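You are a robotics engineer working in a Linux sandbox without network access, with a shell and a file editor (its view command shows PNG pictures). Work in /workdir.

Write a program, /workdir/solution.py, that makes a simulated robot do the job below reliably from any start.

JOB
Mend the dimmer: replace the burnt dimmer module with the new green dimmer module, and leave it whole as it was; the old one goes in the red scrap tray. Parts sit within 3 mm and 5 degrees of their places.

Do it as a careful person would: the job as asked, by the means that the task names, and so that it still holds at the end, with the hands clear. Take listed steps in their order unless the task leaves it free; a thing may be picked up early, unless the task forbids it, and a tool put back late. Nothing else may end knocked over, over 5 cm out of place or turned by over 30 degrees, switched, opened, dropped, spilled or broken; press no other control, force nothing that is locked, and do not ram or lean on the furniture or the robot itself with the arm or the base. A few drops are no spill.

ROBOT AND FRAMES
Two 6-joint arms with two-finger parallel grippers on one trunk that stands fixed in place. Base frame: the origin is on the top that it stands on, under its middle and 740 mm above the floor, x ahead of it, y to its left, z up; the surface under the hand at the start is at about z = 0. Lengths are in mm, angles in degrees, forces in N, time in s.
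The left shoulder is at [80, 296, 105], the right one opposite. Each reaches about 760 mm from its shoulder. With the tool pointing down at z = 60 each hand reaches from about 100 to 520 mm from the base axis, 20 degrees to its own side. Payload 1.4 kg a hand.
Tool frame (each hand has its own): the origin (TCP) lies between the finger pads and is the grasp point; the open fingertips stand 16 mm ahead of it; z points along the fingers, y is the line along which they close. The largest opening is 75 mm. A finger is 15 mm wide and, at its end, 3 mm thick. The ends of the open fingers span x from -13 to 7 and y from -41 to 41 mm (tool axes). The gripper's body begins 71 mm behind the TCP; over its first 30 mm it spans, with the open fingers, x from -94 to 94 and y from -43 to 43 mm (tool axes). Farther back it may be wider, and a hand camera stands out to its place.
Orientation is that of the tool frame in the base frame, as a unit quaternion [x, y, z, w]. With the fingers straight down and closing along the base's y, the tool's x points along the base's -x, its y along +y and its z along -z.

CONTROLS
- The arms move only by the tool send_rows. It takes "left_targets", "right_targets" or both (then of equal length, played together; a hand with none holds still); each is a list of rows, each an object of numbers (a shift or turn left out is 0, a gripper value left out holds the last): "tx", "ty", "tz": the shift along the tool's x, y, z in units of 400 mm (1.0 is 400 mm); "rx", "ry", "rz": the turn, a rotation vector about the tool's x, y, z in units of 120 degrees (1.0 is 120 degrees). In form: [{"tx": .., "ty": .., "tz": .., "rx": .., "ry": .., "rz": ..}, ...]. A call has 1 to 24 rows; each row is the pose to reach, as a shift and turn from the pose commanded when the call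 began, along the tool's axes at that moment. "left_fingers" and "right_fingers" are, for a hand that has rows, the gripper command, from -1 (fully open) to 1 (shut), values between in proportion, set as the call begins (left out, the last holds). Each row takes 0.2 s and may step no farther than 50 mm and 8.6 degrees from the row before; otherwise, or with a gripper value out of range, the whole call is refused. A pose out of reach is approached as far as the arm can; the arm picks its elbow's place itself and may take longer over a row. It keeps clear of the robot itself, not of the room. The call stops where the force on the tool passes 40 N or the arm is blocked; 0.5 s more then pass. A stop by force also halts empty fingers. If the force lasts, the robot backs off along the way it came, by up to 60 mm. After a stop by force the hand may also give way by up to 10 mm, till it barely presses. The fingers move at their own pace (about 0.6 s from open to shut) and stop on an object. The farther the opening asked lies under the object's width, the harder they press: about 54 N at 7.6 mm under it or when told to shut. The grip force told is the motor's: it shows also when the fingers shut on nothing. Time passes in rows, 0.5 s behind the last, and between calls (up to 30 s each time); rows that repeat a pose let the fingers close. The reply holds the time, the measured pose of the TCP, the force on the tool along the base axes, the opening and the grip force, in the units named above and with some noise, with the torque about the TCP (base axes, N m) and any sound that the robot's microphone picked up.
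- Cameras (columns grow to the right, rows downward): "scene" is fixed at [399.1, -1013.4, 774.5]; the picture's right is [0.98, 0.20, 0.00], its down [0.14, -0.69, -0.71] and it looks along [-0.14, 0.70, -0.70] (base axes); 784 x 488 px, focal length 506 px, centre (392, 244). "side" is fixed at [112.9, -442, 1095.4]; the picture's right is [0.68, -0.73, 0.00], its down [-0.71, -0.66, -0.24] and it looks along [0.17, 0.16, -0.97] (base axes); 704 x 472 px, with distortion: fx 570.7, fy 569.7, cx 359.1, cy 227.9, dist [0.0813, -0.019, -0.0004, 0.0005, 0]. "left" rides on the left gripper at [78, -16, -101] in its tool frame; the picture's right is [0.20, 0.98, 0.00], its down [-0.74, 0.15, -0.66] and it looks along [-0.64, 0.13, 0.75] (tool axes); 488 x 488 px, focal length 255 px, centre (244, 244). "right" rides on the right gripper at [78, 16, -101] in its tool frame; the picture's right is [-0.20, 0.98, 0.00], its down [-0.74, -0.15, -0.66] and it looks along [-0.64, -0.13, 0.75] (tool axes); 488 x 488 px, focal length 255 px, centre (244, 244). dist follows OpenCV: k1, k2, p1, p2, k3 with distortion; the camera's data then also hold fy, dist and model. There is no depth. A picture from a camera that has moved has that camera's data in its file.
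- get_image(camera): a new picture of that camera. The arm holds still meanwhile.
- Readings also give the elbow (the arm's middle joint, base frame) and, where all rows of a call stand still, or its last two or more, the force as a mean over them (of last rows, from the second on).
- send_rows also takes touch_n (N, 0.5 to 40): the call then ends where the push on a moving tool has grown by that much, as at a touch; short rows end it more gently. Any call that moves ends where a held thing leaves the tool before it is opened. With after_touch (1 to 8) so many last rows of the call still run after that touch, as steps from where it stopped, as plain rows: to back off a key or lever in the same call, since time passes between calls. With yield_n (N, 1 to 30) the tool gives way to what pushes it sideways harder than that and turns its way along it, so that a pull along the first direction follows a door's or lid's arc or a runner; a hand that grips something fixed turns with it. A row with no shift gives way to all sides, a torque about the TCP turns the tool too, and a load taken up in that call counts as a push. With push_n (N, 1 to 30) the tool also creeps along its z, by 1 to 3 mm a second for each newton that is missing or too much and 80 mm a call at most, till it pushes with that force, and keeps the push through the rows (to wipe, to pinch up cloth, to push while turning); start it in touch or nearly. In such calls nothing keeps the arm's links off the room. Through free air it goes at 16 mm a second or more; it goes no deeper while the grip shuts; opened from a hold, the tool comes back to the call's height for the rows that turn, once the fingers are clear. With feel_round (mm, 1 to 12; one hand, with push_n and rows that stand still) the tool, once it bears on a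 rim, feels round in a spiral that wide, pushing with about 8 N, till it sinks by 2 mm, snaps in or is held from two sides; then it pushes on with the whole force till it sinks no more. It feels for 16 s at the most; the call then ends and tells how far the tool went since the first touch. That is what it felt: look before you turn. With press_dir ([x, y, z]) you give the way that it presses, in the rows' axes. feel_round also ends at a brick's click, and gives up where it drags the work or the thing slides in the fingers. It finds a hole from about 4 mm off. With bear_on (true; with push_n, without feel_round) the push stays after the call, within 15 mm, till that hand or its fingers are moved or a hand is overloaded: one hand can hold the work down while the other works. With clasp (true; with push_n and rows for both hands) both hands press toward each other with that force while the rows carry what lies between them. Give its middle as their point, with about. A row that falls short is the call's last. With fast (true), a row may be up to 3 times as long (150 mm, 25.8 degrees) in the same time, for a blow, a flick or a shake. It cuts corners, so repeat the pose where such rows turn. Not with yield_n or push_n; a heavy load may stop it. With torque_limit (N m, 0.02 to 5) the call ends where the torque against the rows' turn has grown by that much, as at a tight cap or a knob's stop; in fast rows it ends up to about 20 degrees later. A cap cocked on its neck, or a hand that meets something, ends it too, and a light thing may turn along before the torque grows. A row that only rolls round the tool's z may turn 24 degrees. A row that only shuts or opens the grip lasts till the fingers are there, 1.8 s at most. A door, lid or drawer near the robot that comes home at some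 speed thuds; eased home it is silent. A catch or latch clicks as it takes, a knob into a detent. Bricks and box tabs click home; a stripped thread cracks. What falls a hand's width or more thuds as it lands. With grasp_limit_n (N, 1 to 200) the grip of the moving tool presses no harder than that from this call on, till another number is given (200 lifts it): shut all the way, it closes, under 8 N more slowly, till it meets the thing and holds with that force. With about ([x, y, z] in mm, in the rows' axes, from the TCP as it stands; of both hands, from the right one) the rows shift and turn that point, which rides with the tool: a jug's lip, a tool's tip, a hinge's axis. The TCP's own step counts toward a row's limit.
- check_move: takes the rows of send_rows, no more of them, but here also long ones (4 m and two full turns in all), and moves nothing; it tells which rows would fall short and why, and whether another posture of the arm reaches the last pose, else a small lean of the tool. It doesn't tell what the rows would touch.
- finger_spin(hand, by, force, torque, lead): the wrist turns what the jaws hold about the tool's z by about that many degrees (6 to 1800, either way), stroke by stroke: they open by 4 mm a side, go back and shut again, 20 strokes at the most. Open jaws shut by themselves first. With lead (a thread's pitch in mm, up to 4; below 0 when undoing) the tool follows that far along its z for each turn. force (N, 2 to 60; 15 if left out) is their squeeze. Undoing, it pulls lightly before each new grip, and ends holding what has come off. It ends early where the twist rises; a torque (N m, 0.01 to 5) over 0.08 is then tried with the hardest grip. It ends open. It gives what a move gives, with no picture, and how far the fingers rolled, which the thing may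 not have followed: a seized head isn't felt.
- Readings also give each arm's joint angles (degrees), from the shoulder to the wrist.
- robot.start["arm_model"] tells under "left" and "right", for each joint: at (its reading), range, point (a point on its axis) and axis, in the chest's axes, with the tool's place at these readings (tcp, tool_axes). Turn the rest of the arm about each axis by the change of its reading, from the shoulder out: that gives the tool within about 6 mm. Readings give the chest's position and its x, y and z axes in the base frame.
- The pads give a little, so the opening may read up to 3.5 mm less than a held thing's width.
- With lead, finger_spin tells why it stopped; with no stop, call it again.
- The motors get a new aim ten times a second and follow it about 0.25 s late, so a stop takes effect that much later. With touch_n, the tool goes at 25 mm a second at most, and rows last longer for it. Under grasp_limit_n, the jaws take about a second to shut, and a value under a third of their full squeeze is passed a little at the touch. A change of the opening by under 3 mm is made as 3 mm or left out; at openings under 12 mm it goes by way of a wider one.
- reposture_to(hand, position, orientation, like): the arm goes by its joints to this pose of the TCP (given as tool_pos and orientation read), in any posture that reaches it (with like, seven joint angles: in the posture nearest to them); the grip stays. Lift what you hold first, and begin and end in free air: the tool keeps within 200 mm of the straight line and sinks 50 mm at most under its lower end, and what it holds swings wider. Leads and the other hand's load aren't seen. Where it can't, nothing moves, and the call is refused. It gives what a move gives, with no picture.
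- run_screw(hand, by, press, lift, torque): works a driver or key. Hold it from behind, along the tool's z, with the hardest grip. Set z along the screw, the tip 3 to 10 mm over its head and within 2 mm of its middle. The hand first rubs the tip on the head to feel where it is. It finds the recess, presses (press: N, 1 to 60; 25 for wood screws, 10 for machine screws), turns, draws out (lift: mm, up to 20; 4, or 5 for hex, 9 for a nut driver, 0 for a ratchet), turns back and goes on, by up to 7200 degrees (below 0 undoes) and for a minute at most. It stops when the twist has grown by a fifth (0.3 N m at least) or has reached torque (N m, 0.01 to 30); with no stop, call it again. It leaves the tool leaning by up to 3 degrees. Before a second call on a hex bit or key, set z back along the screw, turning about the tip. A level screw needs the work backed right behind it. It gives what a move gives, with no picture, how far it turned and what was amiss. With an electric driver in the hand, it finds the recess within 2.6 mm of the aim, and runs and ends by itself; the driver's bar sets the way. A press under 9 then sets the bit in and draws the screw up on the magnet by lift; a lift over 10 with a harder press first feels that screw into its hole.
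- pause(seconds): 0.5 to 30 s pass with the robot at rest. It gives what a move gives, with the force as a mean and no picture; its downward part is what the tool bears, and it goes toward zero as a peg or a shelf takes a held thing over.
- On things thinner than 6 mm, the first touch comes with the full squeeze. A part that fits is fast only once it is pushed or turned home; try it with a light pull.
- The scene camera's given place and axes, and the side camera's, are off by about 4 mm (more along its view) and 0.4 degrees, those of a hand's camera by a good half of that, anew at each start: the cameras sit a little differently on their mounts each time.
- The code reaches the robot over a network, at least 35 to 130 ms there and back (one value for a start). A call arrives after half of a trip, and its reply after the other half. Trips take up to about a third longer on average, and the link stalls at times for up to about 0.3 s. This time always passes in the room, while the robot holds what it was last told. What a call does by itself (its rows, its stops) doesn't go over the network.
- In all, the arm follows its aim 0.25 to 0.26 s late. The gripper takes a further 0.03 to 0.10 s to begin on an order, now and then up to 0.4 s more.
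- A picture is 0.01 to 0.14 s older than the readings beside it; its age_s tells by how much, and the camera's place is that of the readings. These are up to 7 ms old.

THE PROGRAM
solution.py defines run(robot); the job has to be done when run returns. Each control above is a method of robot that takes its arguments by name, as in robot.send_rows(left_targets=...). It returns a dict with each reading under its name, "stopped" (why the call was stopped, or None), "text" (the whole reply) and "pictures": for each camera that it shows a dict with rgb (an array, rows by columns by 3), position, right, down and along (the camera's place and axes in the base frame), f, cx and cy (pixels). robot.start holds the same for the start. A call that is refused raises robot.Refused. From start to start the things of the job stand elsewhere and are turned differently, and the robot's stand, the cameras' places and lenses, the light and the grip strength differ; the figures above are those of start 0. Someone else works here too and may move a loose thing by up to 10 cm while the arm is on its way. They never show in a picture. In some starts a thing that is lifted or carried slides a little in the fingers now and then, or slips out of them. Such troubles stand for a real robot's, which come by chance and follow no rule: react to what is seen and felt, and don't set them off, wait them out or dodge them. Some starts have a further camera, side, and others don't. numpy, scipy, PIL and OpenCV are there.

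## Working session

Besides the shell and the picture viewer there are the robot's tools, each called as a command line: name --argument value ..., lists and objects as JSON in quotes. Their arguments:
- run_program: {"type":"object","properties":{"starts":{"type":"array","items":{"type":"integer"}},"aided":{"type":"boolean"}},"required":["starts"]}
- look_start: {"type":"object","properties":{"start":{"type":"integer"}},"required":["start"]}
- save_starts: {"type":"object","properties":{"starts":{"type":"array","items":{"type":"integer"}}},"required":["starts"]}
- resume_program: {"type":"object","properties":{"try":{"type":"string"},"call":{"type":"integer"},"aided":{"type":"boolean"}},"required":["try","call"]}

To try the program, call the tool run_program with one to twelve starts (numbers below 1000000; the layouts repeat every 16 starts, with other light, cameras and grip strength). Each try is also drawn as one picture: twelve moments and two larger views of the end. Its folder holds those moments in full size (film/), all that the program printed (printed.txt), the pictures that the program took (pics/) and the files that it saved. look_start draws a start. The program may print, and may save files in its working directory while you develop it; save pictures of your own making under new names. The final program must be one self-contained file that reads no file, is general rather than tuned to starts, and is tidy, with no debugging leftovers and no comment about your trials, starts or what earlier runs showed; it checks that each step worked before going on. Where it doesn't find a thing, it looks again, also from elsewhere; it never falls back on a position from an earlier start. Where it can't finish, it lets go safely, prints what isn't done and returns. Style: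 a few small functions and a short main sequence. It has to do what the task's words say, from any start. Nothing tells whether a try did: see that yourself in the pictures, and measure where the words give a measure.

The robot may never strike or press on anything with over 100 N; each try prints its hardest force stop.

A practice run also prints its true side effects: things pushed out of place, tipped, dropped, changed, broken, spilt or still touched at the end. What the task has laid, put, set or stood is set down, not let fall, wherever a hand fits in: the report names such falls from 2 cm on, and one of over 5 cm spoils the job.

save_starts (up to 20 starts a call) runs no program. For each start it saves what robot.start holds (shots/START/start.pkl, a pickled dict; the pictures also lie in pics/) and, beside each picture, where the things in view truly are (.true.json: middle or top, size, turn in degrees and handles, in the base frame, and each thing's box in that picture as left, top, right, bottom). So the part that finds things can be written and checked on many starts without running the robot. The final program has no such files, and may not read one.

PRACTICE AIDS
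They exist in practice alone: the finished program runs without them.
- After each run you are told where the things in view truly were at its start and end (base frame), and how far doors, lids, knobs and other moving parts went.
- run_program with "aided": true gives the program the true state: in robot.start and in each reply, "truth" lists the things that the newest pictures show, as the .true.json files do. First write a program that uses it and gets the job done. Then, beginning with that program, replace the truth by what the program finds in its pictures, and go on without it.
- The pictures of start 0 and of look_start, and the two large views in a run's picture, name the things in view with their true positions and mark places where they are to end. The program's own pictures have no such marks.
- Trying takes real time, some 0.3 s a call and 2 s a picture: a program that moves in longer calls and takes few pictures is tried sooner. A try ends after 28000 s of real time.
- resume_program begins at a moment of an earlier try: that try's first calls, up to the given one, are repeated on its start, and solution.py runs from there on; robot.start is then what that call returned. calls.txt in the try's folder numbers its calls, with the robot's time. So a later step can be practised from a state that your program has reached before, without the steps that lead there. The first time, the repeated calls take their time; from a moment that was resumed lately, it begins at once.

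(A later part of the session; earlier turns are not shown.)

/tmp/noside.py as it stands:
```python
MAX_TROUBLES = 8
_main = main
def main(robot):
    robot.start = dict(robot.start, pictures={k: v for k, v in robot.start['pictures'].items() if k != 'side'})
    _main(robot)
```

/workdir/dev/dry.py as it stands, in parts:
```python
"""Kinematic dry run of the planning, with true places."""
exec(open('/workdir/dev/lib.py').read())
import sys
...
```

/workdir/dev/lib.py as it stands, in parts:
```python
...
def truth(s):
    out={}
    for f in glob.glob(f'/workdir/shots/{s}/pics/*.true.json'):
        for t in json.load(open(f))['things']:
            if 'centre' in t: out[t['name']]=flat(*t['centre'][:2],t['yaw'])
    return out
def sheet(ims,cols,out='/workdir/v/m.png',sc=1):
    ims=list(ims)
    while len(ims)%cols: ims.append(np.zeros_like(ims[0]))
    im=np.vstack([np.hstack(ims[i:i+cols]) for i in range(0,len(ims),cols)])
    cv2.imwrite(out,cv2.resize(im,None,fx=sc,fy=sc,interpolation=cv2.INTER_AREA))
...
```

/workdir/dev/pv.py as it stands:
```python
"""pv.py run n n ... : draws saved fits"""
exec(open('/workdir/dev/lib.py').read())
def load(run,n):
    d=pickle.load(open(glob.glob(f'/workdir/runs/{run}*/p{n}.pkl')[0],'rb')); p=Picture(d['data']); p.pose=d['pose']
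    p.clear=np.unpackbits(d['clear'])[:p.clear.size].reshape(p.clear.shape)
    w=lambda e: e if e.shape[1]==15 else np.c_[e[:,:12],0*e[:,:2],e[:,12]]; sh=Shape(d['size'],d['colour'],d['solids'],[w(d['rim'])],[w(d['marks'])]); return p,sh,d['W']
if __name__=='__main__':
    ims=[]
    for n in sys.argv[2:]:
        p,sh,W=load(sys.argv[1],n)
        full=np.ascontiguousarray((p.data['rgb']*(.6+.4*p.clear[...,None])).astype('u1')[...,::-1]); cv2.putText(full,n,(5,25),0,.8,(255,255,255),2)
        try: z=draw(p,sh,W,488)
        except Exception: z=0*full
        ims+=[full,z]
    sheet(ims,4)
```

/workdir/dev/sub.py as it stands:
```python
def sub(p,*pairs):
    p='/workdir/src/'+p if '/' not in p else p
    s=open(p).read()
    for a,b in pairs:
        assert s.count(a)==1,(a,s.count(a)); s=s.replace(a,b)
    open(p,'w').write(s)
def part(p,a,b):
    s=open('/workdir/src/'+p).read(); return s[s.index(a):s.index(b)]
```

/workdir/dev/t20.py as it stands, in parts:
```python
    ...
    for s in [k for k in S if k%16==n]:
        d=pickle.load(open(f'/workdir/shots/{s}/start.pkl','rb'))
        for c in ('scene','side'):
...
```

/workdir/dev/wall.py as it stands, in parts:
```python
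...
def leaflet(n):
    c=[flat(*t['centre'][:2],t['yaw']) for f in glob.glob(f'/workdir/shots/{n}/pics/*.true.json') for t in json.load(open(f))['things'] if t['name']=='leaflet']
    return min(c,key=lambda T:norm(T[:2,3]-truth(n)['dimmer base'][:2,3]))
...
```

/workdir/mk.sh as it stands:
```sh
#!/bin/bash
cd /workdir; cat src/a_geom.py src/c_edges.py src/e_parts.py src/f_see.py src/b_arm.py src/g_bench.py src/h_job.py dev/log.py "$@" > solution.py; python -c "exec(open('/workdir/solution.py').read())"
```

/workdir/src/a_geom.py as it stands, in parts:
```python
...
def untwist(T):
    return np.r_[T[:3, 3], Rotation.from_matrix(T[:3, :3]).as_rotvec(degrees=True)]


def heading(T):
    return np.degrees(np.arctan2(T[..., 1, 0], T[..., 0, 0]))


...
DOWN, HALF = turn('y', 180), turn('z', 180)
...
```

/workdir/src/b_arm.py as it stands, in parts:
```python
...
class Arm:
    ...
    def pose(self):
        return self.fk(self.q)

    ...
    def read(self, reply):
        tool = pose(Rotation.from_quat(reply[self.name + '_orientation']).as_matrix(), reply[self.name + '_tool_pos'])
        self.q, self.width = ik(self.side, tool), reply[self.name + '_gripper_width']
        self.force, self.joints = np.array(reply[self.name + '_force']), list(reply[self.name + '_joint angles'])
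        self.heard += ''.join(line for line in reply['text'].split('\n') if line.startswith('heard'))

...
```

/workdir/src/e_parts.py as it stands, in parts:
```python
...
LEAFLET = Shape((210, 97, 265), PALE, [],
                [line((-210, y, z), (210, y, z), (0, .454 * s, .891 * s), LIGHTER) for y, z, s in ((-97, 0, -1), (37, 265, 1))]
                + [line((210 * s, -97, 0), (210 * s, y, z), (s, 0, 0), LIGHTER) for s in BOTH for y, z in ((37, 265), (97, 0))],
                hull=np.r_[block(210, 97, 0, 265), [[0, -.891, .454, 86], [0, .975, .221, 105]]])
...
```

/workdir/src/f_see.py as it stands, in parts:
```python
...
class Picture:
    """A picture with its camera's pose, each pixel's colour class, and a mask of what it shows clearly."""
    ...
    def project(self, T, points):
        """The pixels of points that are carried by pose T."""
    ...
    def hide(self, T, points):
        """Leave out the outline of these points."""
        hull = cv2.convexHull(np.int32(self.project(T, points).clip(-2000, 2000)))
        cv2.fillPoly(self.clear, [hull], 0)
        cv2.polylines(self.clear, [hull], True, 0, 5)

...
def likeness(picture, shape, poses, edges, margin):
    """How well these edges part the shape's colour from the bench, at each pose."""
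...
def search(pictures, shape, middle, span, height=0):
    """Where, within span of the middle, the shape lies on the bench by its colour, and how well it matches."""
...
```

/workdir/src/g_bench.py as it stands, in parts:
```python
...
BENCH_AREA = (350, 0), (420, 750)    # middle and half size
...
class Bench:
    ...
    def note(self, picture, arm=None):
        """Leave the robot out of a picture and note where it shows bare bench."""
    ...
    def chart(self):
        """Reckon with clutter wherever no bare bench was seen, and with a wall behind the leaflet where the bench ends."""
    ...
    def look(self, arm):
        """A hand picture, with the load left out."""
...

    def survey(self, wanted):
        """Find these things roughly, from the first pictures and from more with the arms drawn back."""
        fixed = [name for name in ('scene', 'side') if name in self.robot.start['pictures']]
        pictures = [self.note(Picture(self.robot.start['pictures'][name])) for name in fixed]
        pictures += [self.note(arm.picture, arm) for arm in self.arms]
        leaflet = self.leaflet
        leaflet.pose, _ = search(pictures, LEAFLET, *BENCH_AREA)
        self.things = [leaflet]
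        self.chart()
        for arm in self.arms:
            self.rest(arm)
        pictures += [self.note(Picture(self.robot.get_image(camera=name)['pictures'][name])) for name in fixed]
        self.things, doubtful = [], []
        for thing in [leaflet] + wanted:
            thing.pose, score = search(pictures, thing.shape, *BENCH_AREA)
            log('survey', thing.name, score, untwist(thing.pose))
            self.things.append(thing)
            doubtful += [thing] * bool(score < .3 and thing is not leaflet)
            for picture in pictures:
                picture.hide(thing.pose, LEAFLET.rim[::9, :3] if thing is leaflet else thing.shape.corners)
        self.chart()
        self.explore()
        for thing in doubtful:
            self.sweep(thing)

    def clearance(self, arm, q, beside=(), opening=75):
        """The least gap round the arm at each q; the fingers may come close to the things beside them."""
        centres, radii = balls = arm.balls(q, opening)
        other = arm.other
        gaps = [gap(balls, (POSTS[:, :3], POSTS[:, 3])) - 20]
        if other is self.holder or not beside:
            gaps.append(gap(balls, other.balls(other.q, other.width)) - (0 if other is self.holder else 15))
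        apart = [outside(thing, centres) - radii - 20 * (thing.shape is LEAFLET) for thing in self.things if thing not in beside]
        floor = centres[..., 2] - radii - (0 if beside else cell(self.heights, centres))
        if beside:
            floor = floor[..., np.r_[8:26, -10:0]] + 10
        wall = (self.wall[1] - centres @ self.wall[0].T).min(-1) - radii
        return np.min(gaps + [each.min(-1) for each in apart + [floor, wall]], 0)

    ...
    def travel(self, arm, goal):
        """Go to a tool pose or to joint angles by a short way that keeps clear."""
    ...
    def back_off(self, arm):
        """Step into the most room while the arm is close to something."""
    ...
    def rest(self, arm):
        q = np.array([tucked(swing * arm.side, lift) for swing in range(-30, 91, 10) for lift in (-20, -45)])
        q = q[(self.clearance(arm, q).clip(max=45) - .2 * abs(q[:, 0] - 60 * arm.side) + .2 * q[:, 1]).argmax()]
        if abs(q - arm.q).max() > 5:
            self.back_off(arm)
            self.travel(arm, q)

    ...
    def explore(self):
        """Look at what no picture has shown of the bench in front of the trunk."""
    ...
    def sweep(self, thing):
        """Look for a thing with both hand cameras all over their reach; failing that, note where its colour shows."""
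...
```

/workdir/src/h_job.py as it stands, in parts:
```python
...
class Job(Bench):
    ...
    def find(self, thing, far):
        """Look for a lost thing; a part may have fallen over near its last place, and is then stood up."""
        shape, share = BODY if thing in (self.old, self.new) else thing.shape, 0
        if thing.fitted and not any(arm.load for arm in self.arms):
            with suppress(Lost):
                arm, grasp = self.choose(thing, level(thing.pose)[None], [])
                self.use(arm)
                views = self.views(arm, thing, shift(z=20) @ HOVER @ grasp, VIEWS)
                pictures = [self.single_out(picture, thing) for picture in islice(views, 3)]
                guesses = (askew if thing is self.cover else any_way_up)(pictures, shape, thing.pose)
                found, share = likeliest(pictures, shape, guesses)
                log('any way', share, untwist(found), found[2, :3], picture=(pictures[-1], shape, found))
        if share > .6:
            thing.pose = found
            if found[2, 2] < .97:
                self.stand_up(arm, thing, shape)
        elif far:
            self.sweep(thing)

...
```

```bash
cd /workdir; cat > /tmp/t3.py <<'E'
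exec(open('/workdir/dev/lib.py').read())
class R:
    class Refused(Exception): pass
    def __init__(s,d): s.start=d
    def reposture_to(s,**k): raise s.Refused
def log(*a,**k): pass
ims=[]
for s in (512,20,528,544,560,576,592,608,624,532,548,564,580):
    d=pickle.load(open(f'/workdir/shots/{s}/start.pkl','rb')); t=truth(s)
    b=Bench(R(d)); ps=[b.note(Picture(d['pictures']['scene']))]+[b.note(a.picture,a) for a in b.arms]
    T,sc=search(ps,LEAFLET,*BENCH_AREA)
    W=t['leaflet']; W=W if (W[:3,1]*W[:3,3]).sum()>0 else W@HALF
    print(s,f'{sc:.2f} {norm((T-W)[:2,3]):4.0f}', 'at truth',[round(float(likeness(p,LEAFLET,W[None],LEAFLET.rim,4.6)[0]),2) for p in ps],'at found',[round(float(likeness(p,LEAFLET,T[None],LEAFLET.rim,4.6)[0]),2) for p in ps])
    if s in (512,20):
        p=ps[0]; pal=np.array([(0,0,0),(120,60,0),(255,255,255),(0,160,220),(0,0,255),(0,255,0),(40,40,40),(128,128,128)],'u1')
        a=np.ascontiguousarray(p.data['rgb'][...,::-1]); c=pal[p.colour*p.clear]
        for X,col in ((W,(0,255,0)),(T,(255,0,255))):
            for q in p.project(X,LEAFLET.rim[::4,:3]): cv2.circle(c,tuple(np.int32(q)),1,col,-1)
        ims+=[cv2.resize(a,(784,488)),cv2.resize(c,(784,488))]
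sheet(ims,2)
E
python /tmp/t3.py
```

```text
512 0.19  245 at truth [0.12, -0.04, 0.0] at found [0.18, 0.0, 0.0]
20 0.24  544 at truth [-0.23, 0.0, 0.01] at found [0.27, 0.0, 0.04]
528 0.46    9 at truth [0.13, -0.04, 0.0] at found [0.44, -0.01, 0.0]
544 0.47   13 at truth [0.11, -0.04, 0.0] at found [0.48, -0.04, 0.0]
560 0.46    3 at truth [0.35, -0.04, 0.0] at found [0.43, -0.04, 0.0]
576 0.49   17 at truth [-0.04, -0.04, 0.0] at found [0.48, 0.02, 0.0]
592 0.41   29 at truth [0.16, -0.04, 0.0] at found [0.44, -0.0, 0.0]
608 0.47   10 at truth [0.28, -0.04, 0.0] at found [0.45, 0.03, 0.0]
624 0.44    8 at truth [0.29, -0.04, 0.0] at found [0.42, 0.02, 0.0]
532 0.48   11 at truth [-0.03, 0.0, 0.01] at found [0.52, 0.0, -0.01]
548 0.18  152 at truth [0.06, 0.0, 0.01] at found [-0.13, -0.03, 0.15]
564 0.48    7 at truth [0.31, 0.0, 0.02] at found [0.49, 0.0, -0.01]
580 0.36    7 at truth [0.26, 0.0, 0.02] at found [0.39, -0.0, 0.05]
```

View /workdir/v/m.png

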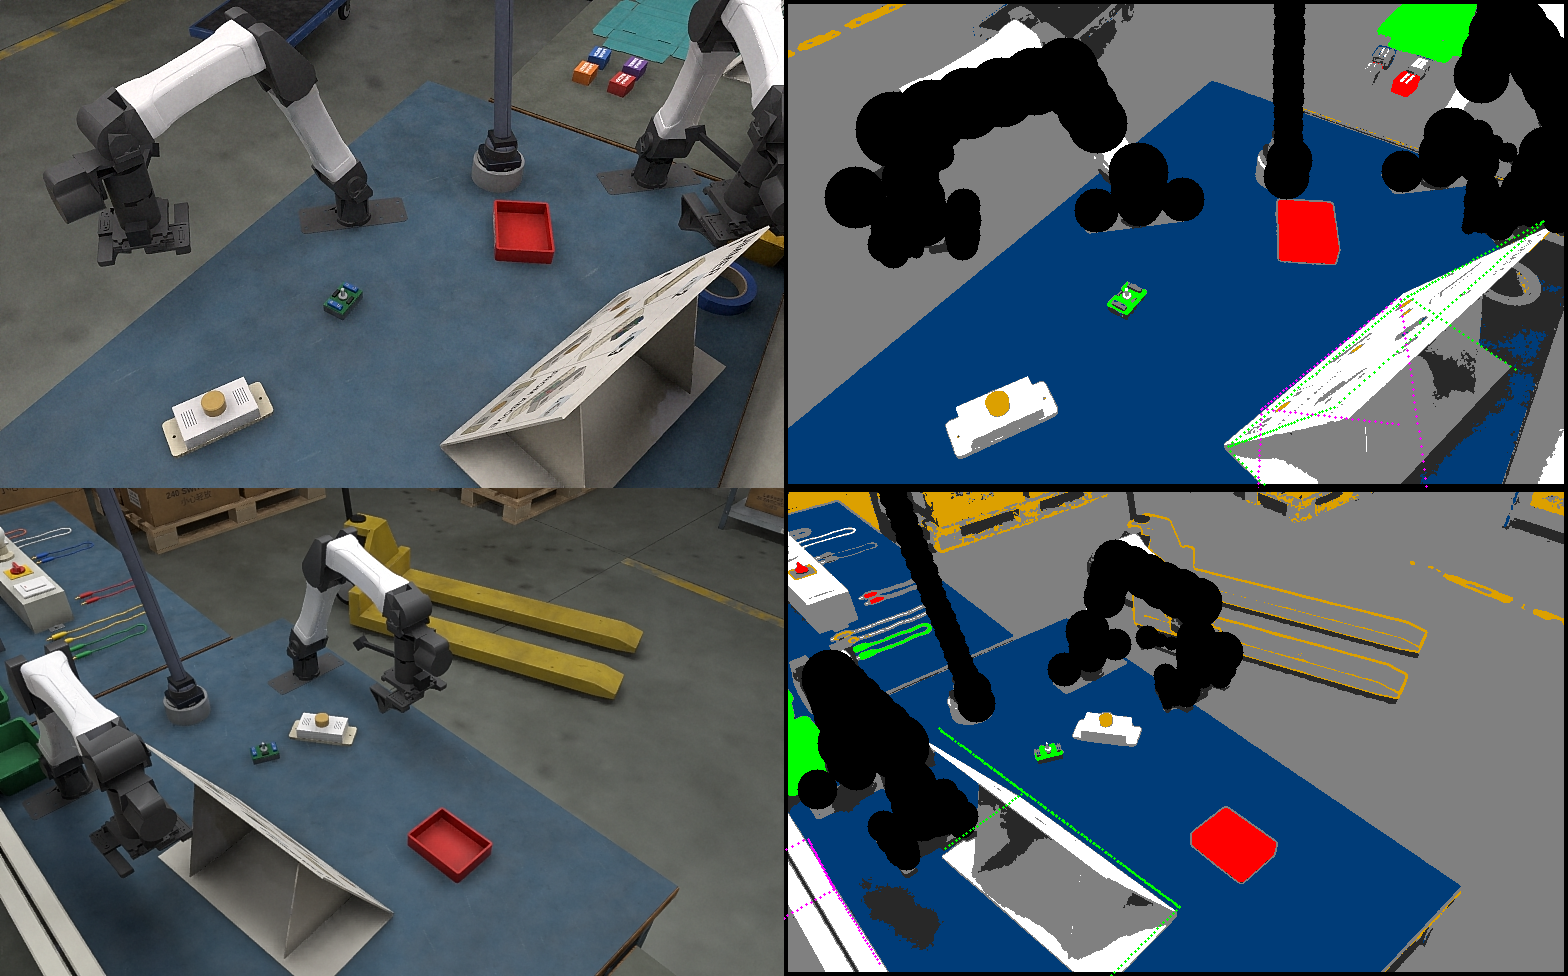

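```bash
cd /workdir; python - <<'E'
exec(open('/workdir/dev/sub.py').read())
old=part('g_bench.py','    def survey(self, wanted):','    def clearance(')
sub('g_bench.py',(old,'''    def glance(self, arm, swing):
        """A hand picture across the bench, from close by the shoulder."""
        self.back_off(arm)
        self.travel(arm, np.array([swing * arm.side, -45, 108, 85, 0, 0]))
        return self.look(arm)

    def find_leaflet(self, pictures):
        """Whether the pictures show the leaflet well."""
        self.leaflet.pose, score = search(pictures, LEAFLET, *BENCH_AREA)
        log('leaflet', score, untwist(self.leaflet.pose), [round(float(likeness(p, LEAFLET, self.leaflet.pose[None], LEAFLET.rim, 5)[0]), 2) for p in pictures])
        self.things = [self.leaflet]
        self.chart()
        return score > .35

    def survey(self, wanted):
        """Find these things roughly, from the first pictures and from more with the arms drawn back."""
        fixed = [name for name in ('scene', 'side') if name in self.robot.start['pictures']]
        pictures = [self.note(Picture(self.robot.start['pictures'][name])) for name in fixed]
        pictures += [self.note(arm.picture, arm) for arm in self.arms]
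        glances, doubtful = [], []
        if not self.find_leaflet(pictures):
            glances = [self.glance(arm, swing) for arm in self.arms for swing in (-45, 10)]
            self.find_leaflet(pictures + glances)
        for arm in self.arms:
            self.rest(arm)
        pictures += [self.note(Picture(self.robot.get_image(camera=name)['pictures'][name])) for name in fixed]
        self.find_leaflet(pictures + glances)
        for thing in wanted:
            last = self.things[-1]
            for picture in pictures:
                picture.hide(last.pose, LEAFLET.rim[::9, :3] if last is self.leaflet else last.shape.corners)
            thing.pose, score = search(pictures, thing.shape, *BENCH_AREA)
            log('survey', thing.name, score, untwist(thing.pose))
            self.things.append(thing)
            doubtful += [thing] * bool(score < .3)
        self.chart()
        self.explore()
        for thing in doubtful:
            self.sweep(thing)

'''))
E
cat > /tmp/sv.py <<'E'
_fl=Bench.find_leaflet; _G=[]
def fl(b,ps):
    _fl(b,ps); return False
Bench.find_leaflet=fl
_gl=Bench.glance
def gl(b,arm,sw):
    p=_gl(b,arm,sw); log('glance',arm.name,sw,picture=(p,LEAFLET,b.leaflet.pose)); return p
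Bench.glance=gl
def ex(b): raise Enough
Bench.explore=ex
E
./mk.sh /tmp/noside.py /tmp/sv.py
```

```text
(no output)
```

run_program --starts '[512,20,548,13,11,2]' --aided true

```text
start 512: the program ran to its end; ended at 5 s after 4 calls; force stops 0; side effects: dim leaflet is still touched; picture: runs/080_start512/film.png
truly, at the start (base frame, mm): dimmer base middle [454.0, -552.0, 6.0], turned -72.0 degrees; green dimmer module middle [275.0, -348.0, 20.0], turned -43.0 degrees; dimmer cover middle [454.0, -552.0, 21.0], turned -72.0 degrees; dimmer knob middle [454.0, -552.0, 43.0], turned -72.0 degrees; red scrap tray top [175.0, -8.0, 4.0], turned -15.0 degrees; masking tape middle [359.0, 274.0, 13.0], turned 39.0 degrees; bench bin middle [246.0, 416.0, 30.0], turned -47.0 degrees; scrap tray middle [175.0, -8.0, 15.0], turned -15.0 degrees; leaflet middle [530.0, -25.0, 133.0], turned -60.0 degrees
truly, at the end (base frame, mm): dimmer base middle [454.0, -552.0, 6.0], turned -72.0 degrees; green dimmer module middle [275.0, -348.0, 20.0], turned -43.0 degrees; dimmer cover middle [454.0, -552.0, 21.0], turned -72.0 degrees; dimmer knob middle [454.0, -552.0, 43.0], turned -72.0 degrees; red scrap tray top [175.0, -8.0, 4.0], turned -15.0 degrees; masking tape middle [359.0, 274.0, 13.0], turned 39.0 degrees; bench bin middle [246.0, 416.0, 30.0], turned -47.0 degrees; scrap tray middle [175.0, -8.0, 15.0], turned -15.0 degrees; leaflet middle [536.0, -29.0, 133.0], turned -60.0 degrees
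stopped early
L4 find the things | trouble: no clear way for the left arm
L9 find the things | trouble: no clear way for the left arm
L14 find the things | trouble: no clear way for the left arm
L19 find the things | trouble: no clear way for the left arm
L24 find the things | trouble: no clear way for the left arm
L29 find the things | trouble: no clear way for the left arm
L34 find the things | trouble: no clear way for the left arm
L39 find the things | trouble: no clear way for the left arm
calls 4 clock 5.2

start 20: the program ran to its end; ended at 88 s after 56 calls; force stops 0; side effects: none; picture: runs/080_start20/film.png
truly, at the start (base frame, mm): dimmer base middle [275.0, 187.0, 6.0], turned -143.0 degrees; green dimmer module middle [247.0, 48.0, 20.0], turned -112.0 degrees; dimmer cover middle [275.0, 187.0, 21.0], turned -143.0 degrees; dimmer knob middle [275.0, 187.0, 43.0], turned -143.0 degrees; red scrap tray top [697.0, 162.0, 4.0], turned -178.0 degrees; leaflet middle [539.0, -136.0, 133.0], turned -173.0 degrees; scrap tray middle [697.0, 162.0, 15.0], turned -178.0 degrees; masking tape middle [740.0, -348.0, 13.0], turned -96.0 degrees
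truly, at the end (base frame, mm): dimmer base middle [275.0, 187.0, 6.0], turned -143.0 degrees; green dimmer module middle [247.0, 48.0, 20.0], turned -112.0 degrees; dimmer cover middle [275.0, 187.0, 21.0], turned -143.0 degrees; dimmer knob middle [275.0, 187.0, 43.0], turned -143.0 degrees; red scrap tray top [697.0, 162.0, 4.0], turned -178.0 degrees; bench bin middle [-80.0, -368.0, 30.0], turned -178.0 degrees; leaflet middle [535.0, -136.0, 133.0], turned -174.0 degrees
stopped early
L12 find the things | trouble: the right arm was stopped: stopped in row 14 (right hand): the arm was blocked (forearm on something outside); the comman
L25 find the things | trouble: the right arm was stopped: stopped in row 3 (right hand): the arm was blocked (forearm on something outside); the command
L38 find the things | trouble: the right arm was stopped: stopped in row 3 (right hand): the arm was blocked (forearm on something outside); the command
L51 find the things | trouble: the right arm was stopped: stopped in row 3 (right hand): the arm was blocked (forearm on something outside); the command
L64 find the things | trouble: the right arm was stopped: stopped in row 3 (right hand): the arm was blocked (forearm on something outside); the command
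L77 find the things | trouble: the right arm was stopped: stopped in row 3 (right hand): the arm was blocked (forearm on something outside); the command
L90 find the things | trouble: the right arm was stopped: stopped in row 3 (right hand): the arm was blocked (forearm on something outside); the command
L103 find the things | trouble: the right arm was stopped: stopped in row 3 (right hand): the arm was blocked (forearm on something outside); the command
calls 56 clock 88.5

start 548: the program ran to its end; ended at 117 s after 62 calls; force stops 0; side effects: none; picture: runs/080_start548/film.png
truly, at the start (base frame, mm): dimmer base middle [275.0, 187.0, 6.0], turned -143.0 degrees; green dimmer module middle [247.0, 48.0, 20.0], turned -112.0 degrees; dimmer cover middle [275.0, 187.0, 21.0], turned -143.0 degrees; dimmer knob middle [275.0, 187.0, 43.0], turned -143.0 degrees; red scrap tray top [697.0, 162.0, 4.0], turned -178.0 degrees; leaflet middle [539.0, -136.0, 133.0], turned -173.0 degrees; scrap tray middle [697.0, 162.0, 15.0], turned -178.0 degrees; masking tape middle [740.0, -348.0, 13.0], turned -96.0 degrees
truly, at the end (base frame, mm): dimmer base middle [275.0, 187.0, 6.0], turned -143.0 degrees; green dimmer module middle [247.0, 48.0, 20.0], turned -112.0 degrees; dimmer cover middle [275.0, 187.0, 21.0], turned -143.0 degrees; dimmer knob middle [275.0, 187.0, 43.0], turned -143.0 degrees; red scrap tray top [697.0, 162.0, 4.0], turned -178.0 degrees; leaflet middle [537.0, -135.0, 133.0], turned -173.0 degrees
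stopped early
L12 find the things | trouble: the right arm was stopped: stopped in row 23 (right hand): the arm was blocked (forearm on something outside); the comman
L23 find the things | trouble: no clear way for the right arm
L34 find the things | trouble: no clear way for the right arm
L47 find the things | trouble: the right arm was stopped: stopped in row 8 (right hand): the arm was blocked (forearm on something outside); the command
L60 find the things | trouble: the right arm was stopped: stopped in row 3 (right hand): the arm was blocked (forearm on something outside); the command
L73 find the things | trouble: the right arm was stopped: stopped in row 3 (right hand): the arm was blocked (forearm on something outside); the command
L84 find the things | trouble: no clear way for the right arm
L95 find the things | trouble: no clear way for the right arm
calls 62 clock 116.7

start 13: the program ran to its end; ended at 25 s after 13 calls; force stops 0; side effects: none; picture: runs/080_start13/film.png
truly, at the start (base frame, mm): dimmer base middle [365.0, 284.0, 6.0], turned 24.0 degrees; green dimmer module middle [435.0, 413.0, 20.0], turned -78.0 degrees; dimmer cover middle [365.0, 284.0, 21.0], turned 24.0 degrees; dimmer knob middle [365.0, 284.0, 43.0], turned 24.0 degrees; red scrap tray top [134.0, 113.0, 4.0], turned 71.0 degrees; scrap tray middle [134.0, 113.0, 15.0], turned 71.0 degrees; leaflet middle [66.0, 574.0, 133.0], turned 42.0 degrees
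truly, at the end (base frame, mm): dimmer base middle [365.0, 284.0, 6.0], turned 24.0 degrees; green dimmer module middle [435.0, 413.0, 20.0], turned -78.0 degrees; dimmer cover middle [365.0, 284.0, 21.0], turned 24.0 degrees; dimmer knob middle [365.0, 284.0, 43.0], turned 24.0 degrees; red scrap tray top [134.0, 113.0, 4.0], turned 71.0 degrees; leaflet middle [66.0, 574.0, 133.0], turned 42.0 degrees
stopped early
calls 13 clock 24.5

start 11: the program ran to its end; ended at 33 s after 16 calls; force stops 0; side effects: none; picture: runs/080_start11/film.png
truly, at the start (base frame, mm): dimmer base middle [372.0, -249.0, 6.0], turned -109.0 degrees; green dimmer module middle [484.0, -344.0, 20.0], turned 158.0 degrees; dimmer cover middle [372.0, -249.0, 21.0], turned -109.0 degrees; dimmer knob middle [372.0, -249.0, 43.0], turned -109.0 degrees; red scrap tray top [278.0, -85.0, 4.0], turned 33.0 degrees; masking tape middle [288.0, 416.0, 13.0], turned 39.0 degrees; scrap tray middle [278.0, -85.0, 15.0], turned 33.0 degrees; leaflet middle [506.0, 69.0, 133.0], turned -43.0 degrees
truly, at the end (base frame, mm): dimmer base middle [372.0, -249.0, 6.0], turned -109.0 degrees; green dimmer module middle [484.0, -344.0, 20.0], turned 158.0 degrees; dimmer cover middle [372.0, -249.0, 21.0], turned -109.0 degrees; dimmer knob middle [372.0, -249.0, 43.0], turned -109.0 degrees; red scrap tray top [278.0, -85.0, 4.0], turned 33.0 degrees; bench bin middle [175.0, 557.0, 30.0], turned -47.0 degrees; masking tape middle [288.0, 416.0, 13.0], turned 39.0 degrees
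stopped early
calls 16 clock 32.9

start 2: the program ran to its end; ended at 34 s after 18 calls; force stops 0; side effects: none; picture: runs/080_start2/film.png
truly, at the start (base frame, mm): dimmer base middle [284.0, 252.0, 6.0], turned -55.0 degrees; green dimmer module middle [100.0, 54.0, 20.0], turned 103.0 degrees; dimmer cover middle [284.0, 252.0, 21.0], turned -55.0 degrees; dimmer knob middle [284.0, 252.0, 43.0], turned -55.0 degrees; red scrap tray top [503.0, 394.0, 4.0], turned -135.0 degrees; scrap tray middle [503.0, 394.0, 15.0], turned -135.0 degrees; leaflet middle [551.0, -29.0, 133.0], turned -150.0 degrees; bench bin middle [274.0, -458.0, 30.0], turned -133.0 degrees
truly, at the end (base frame, mm): dimmer base middle [284.0, 252.0, 6.0], turned -55.0 degrees; green dimmer module middle [100.0, 54.0, 20.0], turned 103.0 degrees; dimmer cover middle [284.0, 252.0, 21.0], turned -55.0 degrees; dimmer knob middle [284.0, 252.0, 43.0], turned -55.0 degrees; red scrap tray top [503.0, 394.0, 4.0], turned -135.0 degrees; bench bin middle [274.0, -458.0, 30.0], turned -133.0 degrees; leaflet middle [551.0, -29.0, 133.0], turned -150.0 degrees; scrap tray middle [503.0, 394.0, 15.0], turned -135.0 degrees
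stopped early
calls 18 clock 34.1
```

```bash
cd /workdir; for d in runs/079*; do echo $d; grep -v 'true:' $d/log.txt | cut -c1-150 | grep -v 'survey\|STEP\|glance'; done; python dev/pv.py 079_start512 0 1 2 3; cp v/m.png v/a.png;  python dev/pv.py 079_start20 0 1 2 3; python -c "
import cv2,numpy as np
cv2.imwrite('/workdir/v/m.png',cv2.resize(np.vstack([cv2.imread('/workdir/v/a.png'),cv2.imread('/workdir/v/m.png')]),None,fx=.6,fy=.6,interpolation=cv2.INTER_AREA))"
```

```text
runs/079*grep: runs/079*/log.txt: No such file or directory
Traceback (most recent call last):
  File "/workdir/dev/pv.py", line 10, in <module>
    p,sh,W=load(sys.argv[1],n)
           ~~~~^^^^^^^^^^^^^^^
  File "/workdir/dev/pv.py", line 4, in load
    d=pickle.load(open(glob.glob(f'/workdir/runs/{run}*/p{n}.pkl')[0],'rb')); p=Picture(d['data']); p.pose=d['pose']
                       ~~~~~~~~~~~~~~~~~~~~~~~~~~~~~~~~~~~~~~~~~~~^^^
IndexError: list index out of range
Traceback (most recent call last):
  File "/workdir/dev/pv.py", line 10, in <module>
    p,sh,W=load(sys.argv[1],n)
           ~~~~^^^^^^^^^^^^^^^
  File "/workdir/dev/pv.py", line 4, in load
    d=pickle.load(open(glob.glob(f'/workdir/runs/{run}*/p{n}.pkl')[0],'rb')); p=Picture(d['data']); p.pose=d['pose']
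                       ~~~~~~~~~~~~~~~~~~~~~~~~~~~~~~~~~~~~~~~~~~~^^^
IndexError: list index out of range
```

View /workdir/v/m.png

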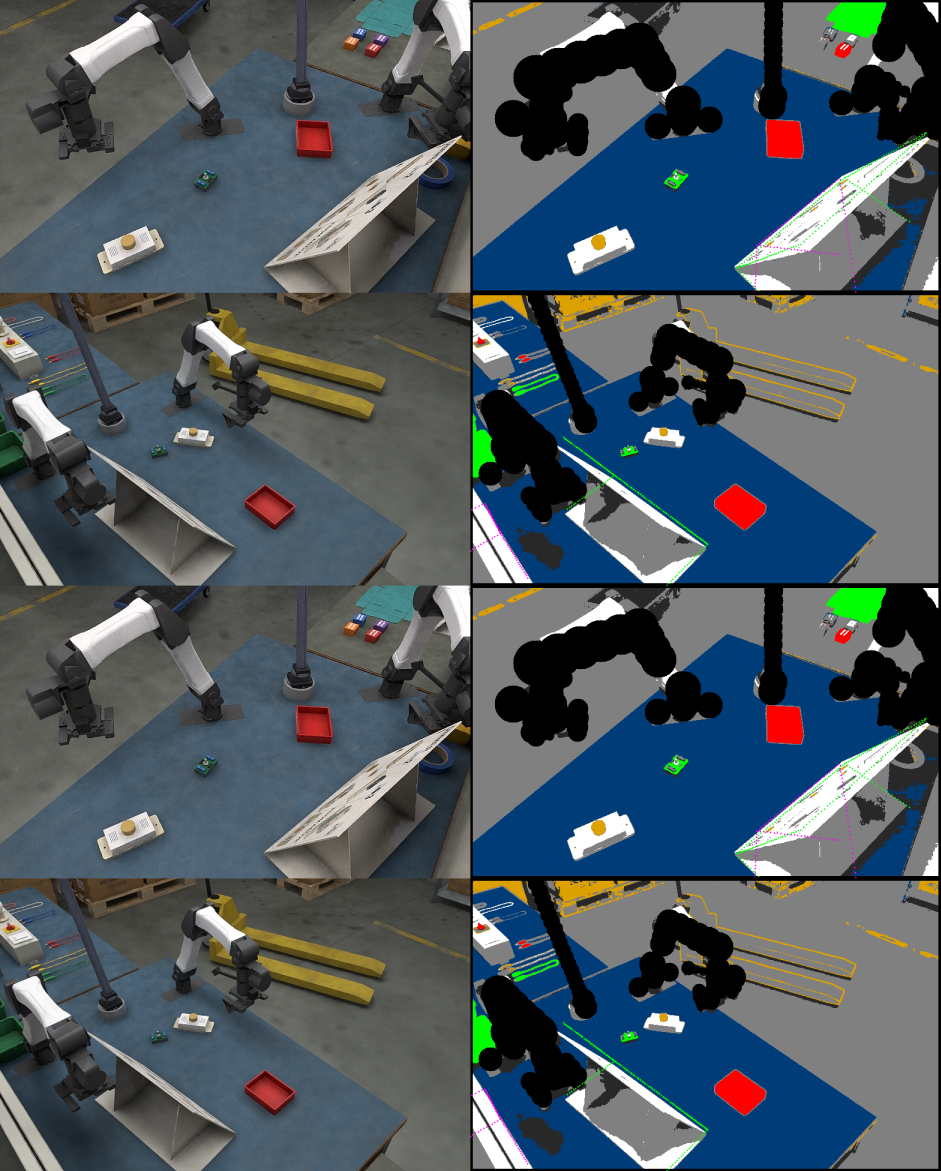

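```bash
cd /workdir; for d in runs/080*; do echo $d; grep -v 'true:' $d/log.txt | cut -c1-150 | grep -v 'survey\|STEP\|glance\|at call\|!!\|  stop' | head -9; done; python dev/pv.py 080_start20 0 1 2; cp v/m.png v/a.png;  python dev/pv.py 080_start11 0 1 2 3; python -c "
import cv2,numpy as np
cv2.imwrite('/workdir/v/m.png',cv2.resize(np.vstack([cv2.imread('/workdir/v/a.png'),cv2.imread('/workdir/v/m.png')]),None,fx=.6,fy=.6,interpolation=cv2.INTER_AREA))"
python - <<'E'
exec(open('/workdir/dev/lib.py').read())
for s in range(16):
    d=pickle.load(open(f'/workdir/shots/{s}/start.pkl','rb')); t=truth(s); W=t['leaflet']; W=W if (W[:3,1]*W[:3,3]).sum()>0 else W@HALF
    print(s, np.round(d['left_tool_pos']), np.round(d['right_tool_pos']), np.round(d['left_joint angles'])[[0,1,3,4,6]], np.round(d['right_joint angles'])[[0,1,3,4,6]], 'leaf',untwist(W)[[0,1,5]].round())
E
```

```text
runs/080_start11
leaflet 0.4 [509.97  74.61   0.     0.     0.   -43.19] [0.43, 0.06, -0.01] 
  travel left spread 20 least 16.85 ends 16.85 high 0.0 
  travel left spread 20 least 21.65 ends 21.65 high 0.0 
  travel right spread 20 least 21.82 ends 21.82 high 0.0 
  travel right spread 20 least 21.66 ends 21.66 high 0.0 
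leaflet 0.45 [511.05  73.82   0.     0.     0.   -42.82] [0.43, 0.08, -0.01, 0.15, 0.16, -0.05, -0.02] 
  travel left spread 20 least 21.82 ends 21.82 high 0.0 
  travel right spread 20 least 22.0 ends 22.0 high 0.0 
leaflet 0.47 [510.65  73.92   0.     0.     0.   -43.07] [0.43, 0.08, -0.01, 0.14, 0.15, 0.15, -0.04, -0.02] 
runs/080_start13
leaflet 0.25 [ 41.26 576.13   0.     0.     0.    42.14] [0.26, 0.0, 0.0] 
  travel left spread 20 least 21.82 ends 21.82 high 0.0 
  travel left spread 20 least 21.69 ends 21.69 high 0.0 
  travel right spread 20 least 21.82 ends 21.82 high 0.0 
  travel right spread 20 least 21.73 ends 21.73 high 0.0 
leaflet 0.25 [ 51.32 561.9    0.     0.     0.    40.41] [0.22, 0.0, 0.0, 0.0, 0.07, 0.1, 0.0] 
  travel left spread 20 least 21.89 ends 21.89 high 0.0 
  travel right spread 20 least 21.93 ends 21.93 high 0.0 
leaflet 0.42 [ 49.71 566.22   0.     0.     0.    41.52] [0.22, 0.0, 0.0, 0.36, 0.0, 0.02, 0.06, 0.0] 
runs/080_start2
leaflet 0.3 [ 561.17  -20.73    0.     -0.     -0.   -148.06] [0.34, -0.01, 0.01] 
  travel left spread 20 least 21.82 ends 21.82 high 0.0 
  travel left spread 20 least 21.59 ends 21.59 high 0.0 
  travel right spread 20 least 10.71 ends 10.71 high 0.0 
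  travel right spread 20 least 21.73 ends 21.73 high 0.0 
leaflet 0.32 [ 538.63  -32.35    0.     -0.     -0.   -144.49] [0.11, -0.01, -0.01, 0.31, 0.04, 0.01, 0.04] 
  travel left spread 20 least 21.99 ends 21.99 high 0.0 
  travel right spread 20 least 22.02 ends 22.02 high 0.0 
leaflet 0.55 [ 560.06  -14.78    0.     -0.     -0.   -148.9 ] [0.31, -0.02, 0.01, 0.5, 0.11, -0.04, 0.09, 0.01] 
runs/080_start20
leaflet 0.24 [ 386.66 -658.39    0.     -0.     -0.    -90.46] [0.27, 0.0, 0.04] 
  travel left spread 20 least 21.82 ends 21.82 high 0.0 
  travel left spread 20 least 21.67 ends 21.67 high 0.0 
  travel right spread 20 least 21.82 ends 21.82 high 0.0 
trouble: the right arm was stopped: stopped in row 14 (right hand): the arm was blocked (forearm on something outside); the commanded pose is now the 
leaflet 0.24 [ 392.74 -658.24    0.     -0.     -0.    -91.09] [0.26, 0.0, 0.04] 
  travel left spread 20 least 21.82 ends 21.82 high 0.0 
  travel left spread 20 least 21.59 ends 21.59 high 0.0 
  travel right spread 20 least 21.82 ends 21.82 high 0.0 
runs/080_start512
leaflet 0.19 [ 731.21 -165.4     0.      0.      0.    -18.37] [0.18, 0.0, 0.0] 
  travel left spread 0 least -117.72 ends -30 high 0.0 
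trouble: no clear way for the left arm
leaflet 0.19 [ 717.74 -132.1     0.      0.      0.    -17.09] [0.18, 0.0, 0.0] 
  travel left spread 0 least -123.86 ends -30 high 0.0 
trouble: no clear way for the left arm
leaflet 0.19 [ 717.74 -132.1     0.      0.      0.    -17.09] [0.18, 0.0, 0.0] 
  travel left spread 0 least -123.86 ends -30 high 0.0 
trouble: no clear way for the left arm
runs/080_start548
leaflet 0.14 [409.41 -37.14   0.     0.     0.   -80.24] [-0.13, -0.02, 0.11] 
  travel left spread 20 least 17.05 ends 17.05 high 0.0 
  travel left spread 20 least 21.58 ends 21.58 high 0.0 
  travel right spread 20 least 18.68 ends 18.69 high 0.0 
trouble: the right arm was stopped: stopped in row 23 (right hand): the arm was blocked (forearm on something outside); the commanded pose is now the 
leaflet 0.18 [ 547.6  -137.38    0.     -0.     -0.   -173.84] [0.16, 0.08, 0.05] 
  travel left spread 20 least 21.82 ends 21.82 high 0.0 
  travel left spread 20 least 21.55 ends 21.55 high 0.0 
  travel right spread 0 least -117.61 ends -30 high 0.0 
0 [301. 242. 117.] [ 190. -629.  118.] [ 11.   4. 102.  73.  11.] [-62.  22.  80.  78. -62.] leaf [530. -25. -60.]
1 [397. 294. 116.] [ 398. -294.  121.] [ 1. 25. 76. 80.  1.] [ 0. 26. 74. 82.  1.] leaf [496. 109. -98.]
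2 [398. 295. 119.] [ 387. -220.  125.] [ 0. 25. 75. 80.  1.] [12. 25. 74. 82. 12.] leaf [ 551.  -29. -150.]
3 [389. 220. 116.] [ 400. -295.  121.] [12. 25. 76. 79. 12.] [ 0. 26. 74. 81.  1.] leaf [570. -40. -41.]
4 [398. 296. 116.] [ 398. -295.  121.] [ 0. 25. 76. 79.  1.] [ 0. 26. 74. 81.  1.] leaf [ 539. -136. -173.]
5 [397. 294. 115.] [ 399. -295.  120.] [ 0. 25. 76. 79.  1.] [ 0. 26. 74. 81.  1.] leaf [ 578. -161.  -82.]
6 [398. 295. 116.] [ 398. -295.  120.] [ 0. 25. 76. 79.  1.] [ 0. 26. 74. 82.  0.] leaf [ 600.  -13. -102.]
7 [397. 295. 116.] [ 388. -220.  122.] [ 0. 25. 76. 80.  1.] [12. 26. 74. 82. 12.] leaf [ 551.  -57. -108.]
8 [385. 221. 139.] [ 394. -295.  125.] [12. 25. 70. 86. 12.] [ 0. 26. 73. 83.  1.] leaf [567. -46. -48.]
9 [398. 294. 116.] [ 397. -294.  122.] [ 1. 25. 76. 80.  1.] [ 1. 26. 74. 82.  0.] leaf [495. -50. -90.]
10 [398. 294. 122.] [ 395. -295.  128.] [ 1. 25. 74. 81.  1.] [ 0. 26. 72. 84.  0.] leaf [579. -84. -91.]
11 [306. 301. 128.] [ 399. -295.  123.] [  0.   4. 100.  77.   0.] [ 0. 25. 74. 81.  1.] leaf [506.  69. -43.]
12 [399. 294. 115.] [ 399. -295.  121.] [ 0. 25. 76. 79.  1.] [ 0. 26. 74. 82.  1.] leaf [ 591.  -30. -104.]
13 [398. 295. 116.] [ 398. -295.  121.] [ 0. 25. 76. 80.  1.] [ 0. 26. 74. 82.  1.] leaf [ 66. 574.  42.]
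14 [398. 294. 116.] [ 398. -295.  121.] [ 0. 25. 76. 79.  0.] [ 0. 26. 74. 82.  1.] leaf [629. 170. -78.]
15 [306. 295. 128.] [ 400. -295.  121.] [  1.   4. 100.  76.   1.] [ 0. 26. 74. 81.  1.] leaf [576.  16. -57.]
```

View /workdir/v/m.png

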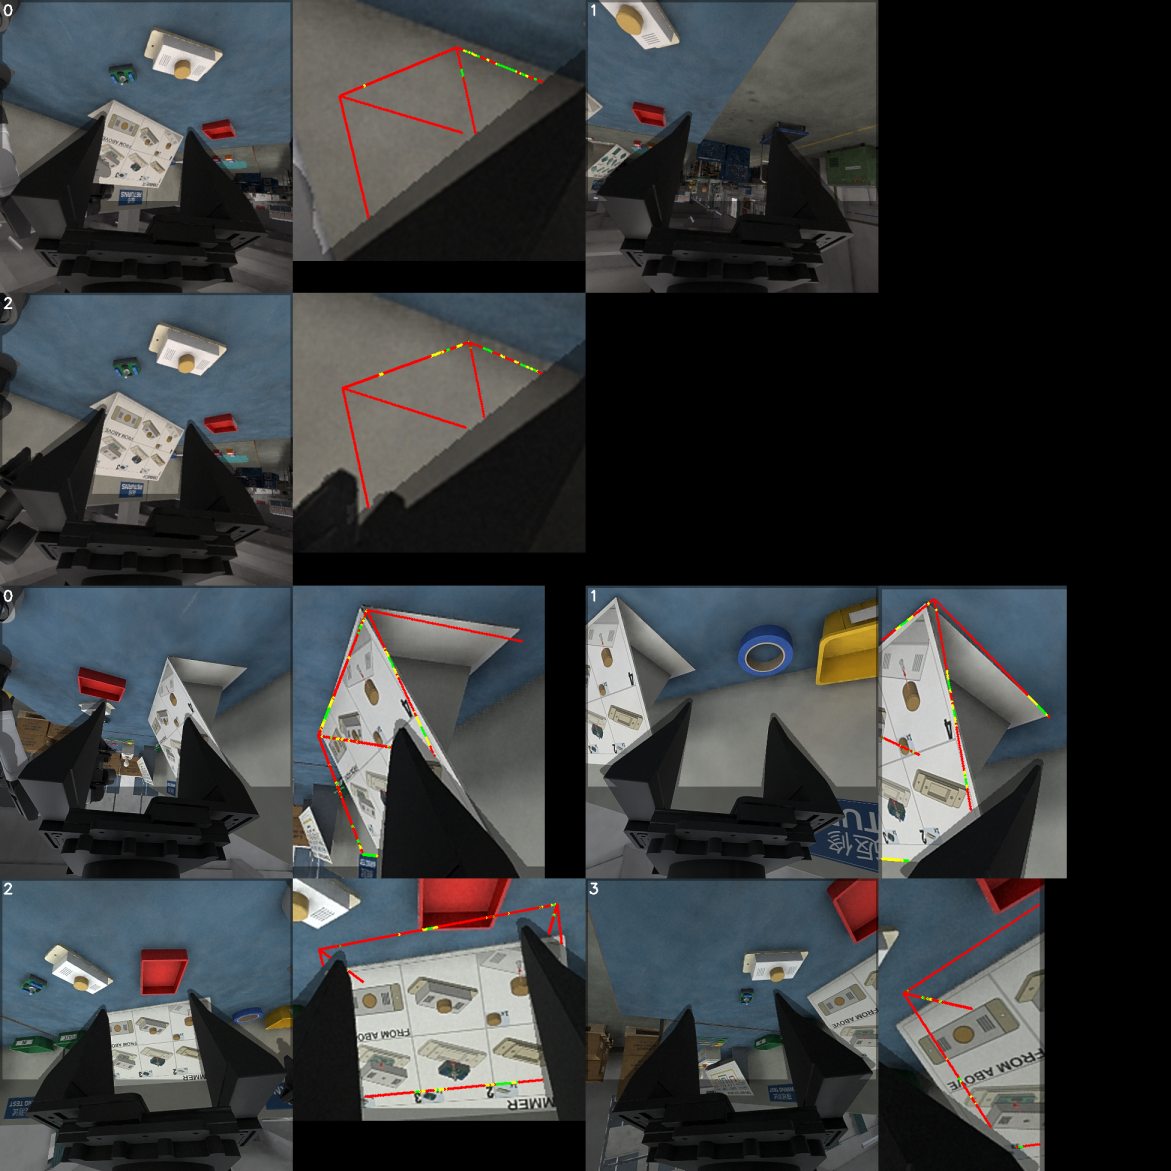

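```bash
cd /workdir; cp old/src_076/g_bench.py src/g_bench.py; cat > /tmp/t4.py <<'E'
exec(open('/workdir/dev/lib.py').read())
from multiprocessing import Pool
class R:
    class Refused(Exception): pass
    def __init__(s,d): s.start=d
    def reposture_to(s,**k): raise s.Refused
def log(*a,**k): pass
def prep(s):
    d=pickle.load(open(f'/workdir/shots/{s}/start.pkl','rb')); t=truth(s)
    b=Bench(R(d)); ps=[b.note(Picture(d['pictures']['scene']))]+[b.note(a.picture,a) for a in b.arms]+[b.note(Picture(d['pictures']['side']))]
    for p in ps: p.smooth=None; p.data={k:v for k,v in p.data.items() if k!='rgb' or p is ps[0]}
    W=t['leaflet']; W=W if (W[:3,1]*W[:3,3]).sum()>0 else W@HALF
    return s,ps,W,b.free_air
with Pool(2) as p: D=p.map(prep,S)
pickle.dump(D,open('/tmp/leaf.pkl','wb'))
for s,ps,W,_ in D:
    if s in (512,20,548,336,24,22,99812,5230):
        T,sc=search(ps[:3],LEAFLET,*BENCH_AREA); U,su=search(ps[:3],LEAFLET,W[:3,3],(25,25))
        print(s,f'global {sc:.2f} {norm((T-W)[:2,3]):4.0f}  local {su:.2f} {norm((U-W)[:2,3]):4.0f} {heading(inv(W)@U):4.0f}')
ims=[]
for s,ps,W,_ in D:
    if s in (548,336,24,22,99812,5230):
        p=ps[0]; a=np.ascontiguousarray(p.data['rgb'][...,::-1]); pal=np.array([(0,0,0),(120,60,0),(255,255,255),(0,160,220),(0,0,255),(0,255,0),(40,40,40),(128,128,128)],'u1')
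        c=pal[p.colour*p.clear]
        for q in p.project(W,LEAFLET.rim[::4,:3]): cv2.circle(c,tuple(np.int32(q)),1,(0,255,0),-1)
        ims+=[cv2.resize(a,(490,305)),cv2.resize(c,(490,305))]
sheet(ims,4)
E
python /tmp/t4.py
```

```text
20 global 0.24  544  local 0.16   22    3
22 global 0.22    4  local 0.22    7   -3
24 global 0.19    3  local 0.17    5    3
336 global 0.15   14  local 0.17   17   -1
512 global 0.19  245  local 0.19   31    0
548 global 0.18  152  local 0.15    7   -1
5230 global 0.24    7  local 0.28    6    1
99812 global 0.23   18  local 0.26   26    1
```

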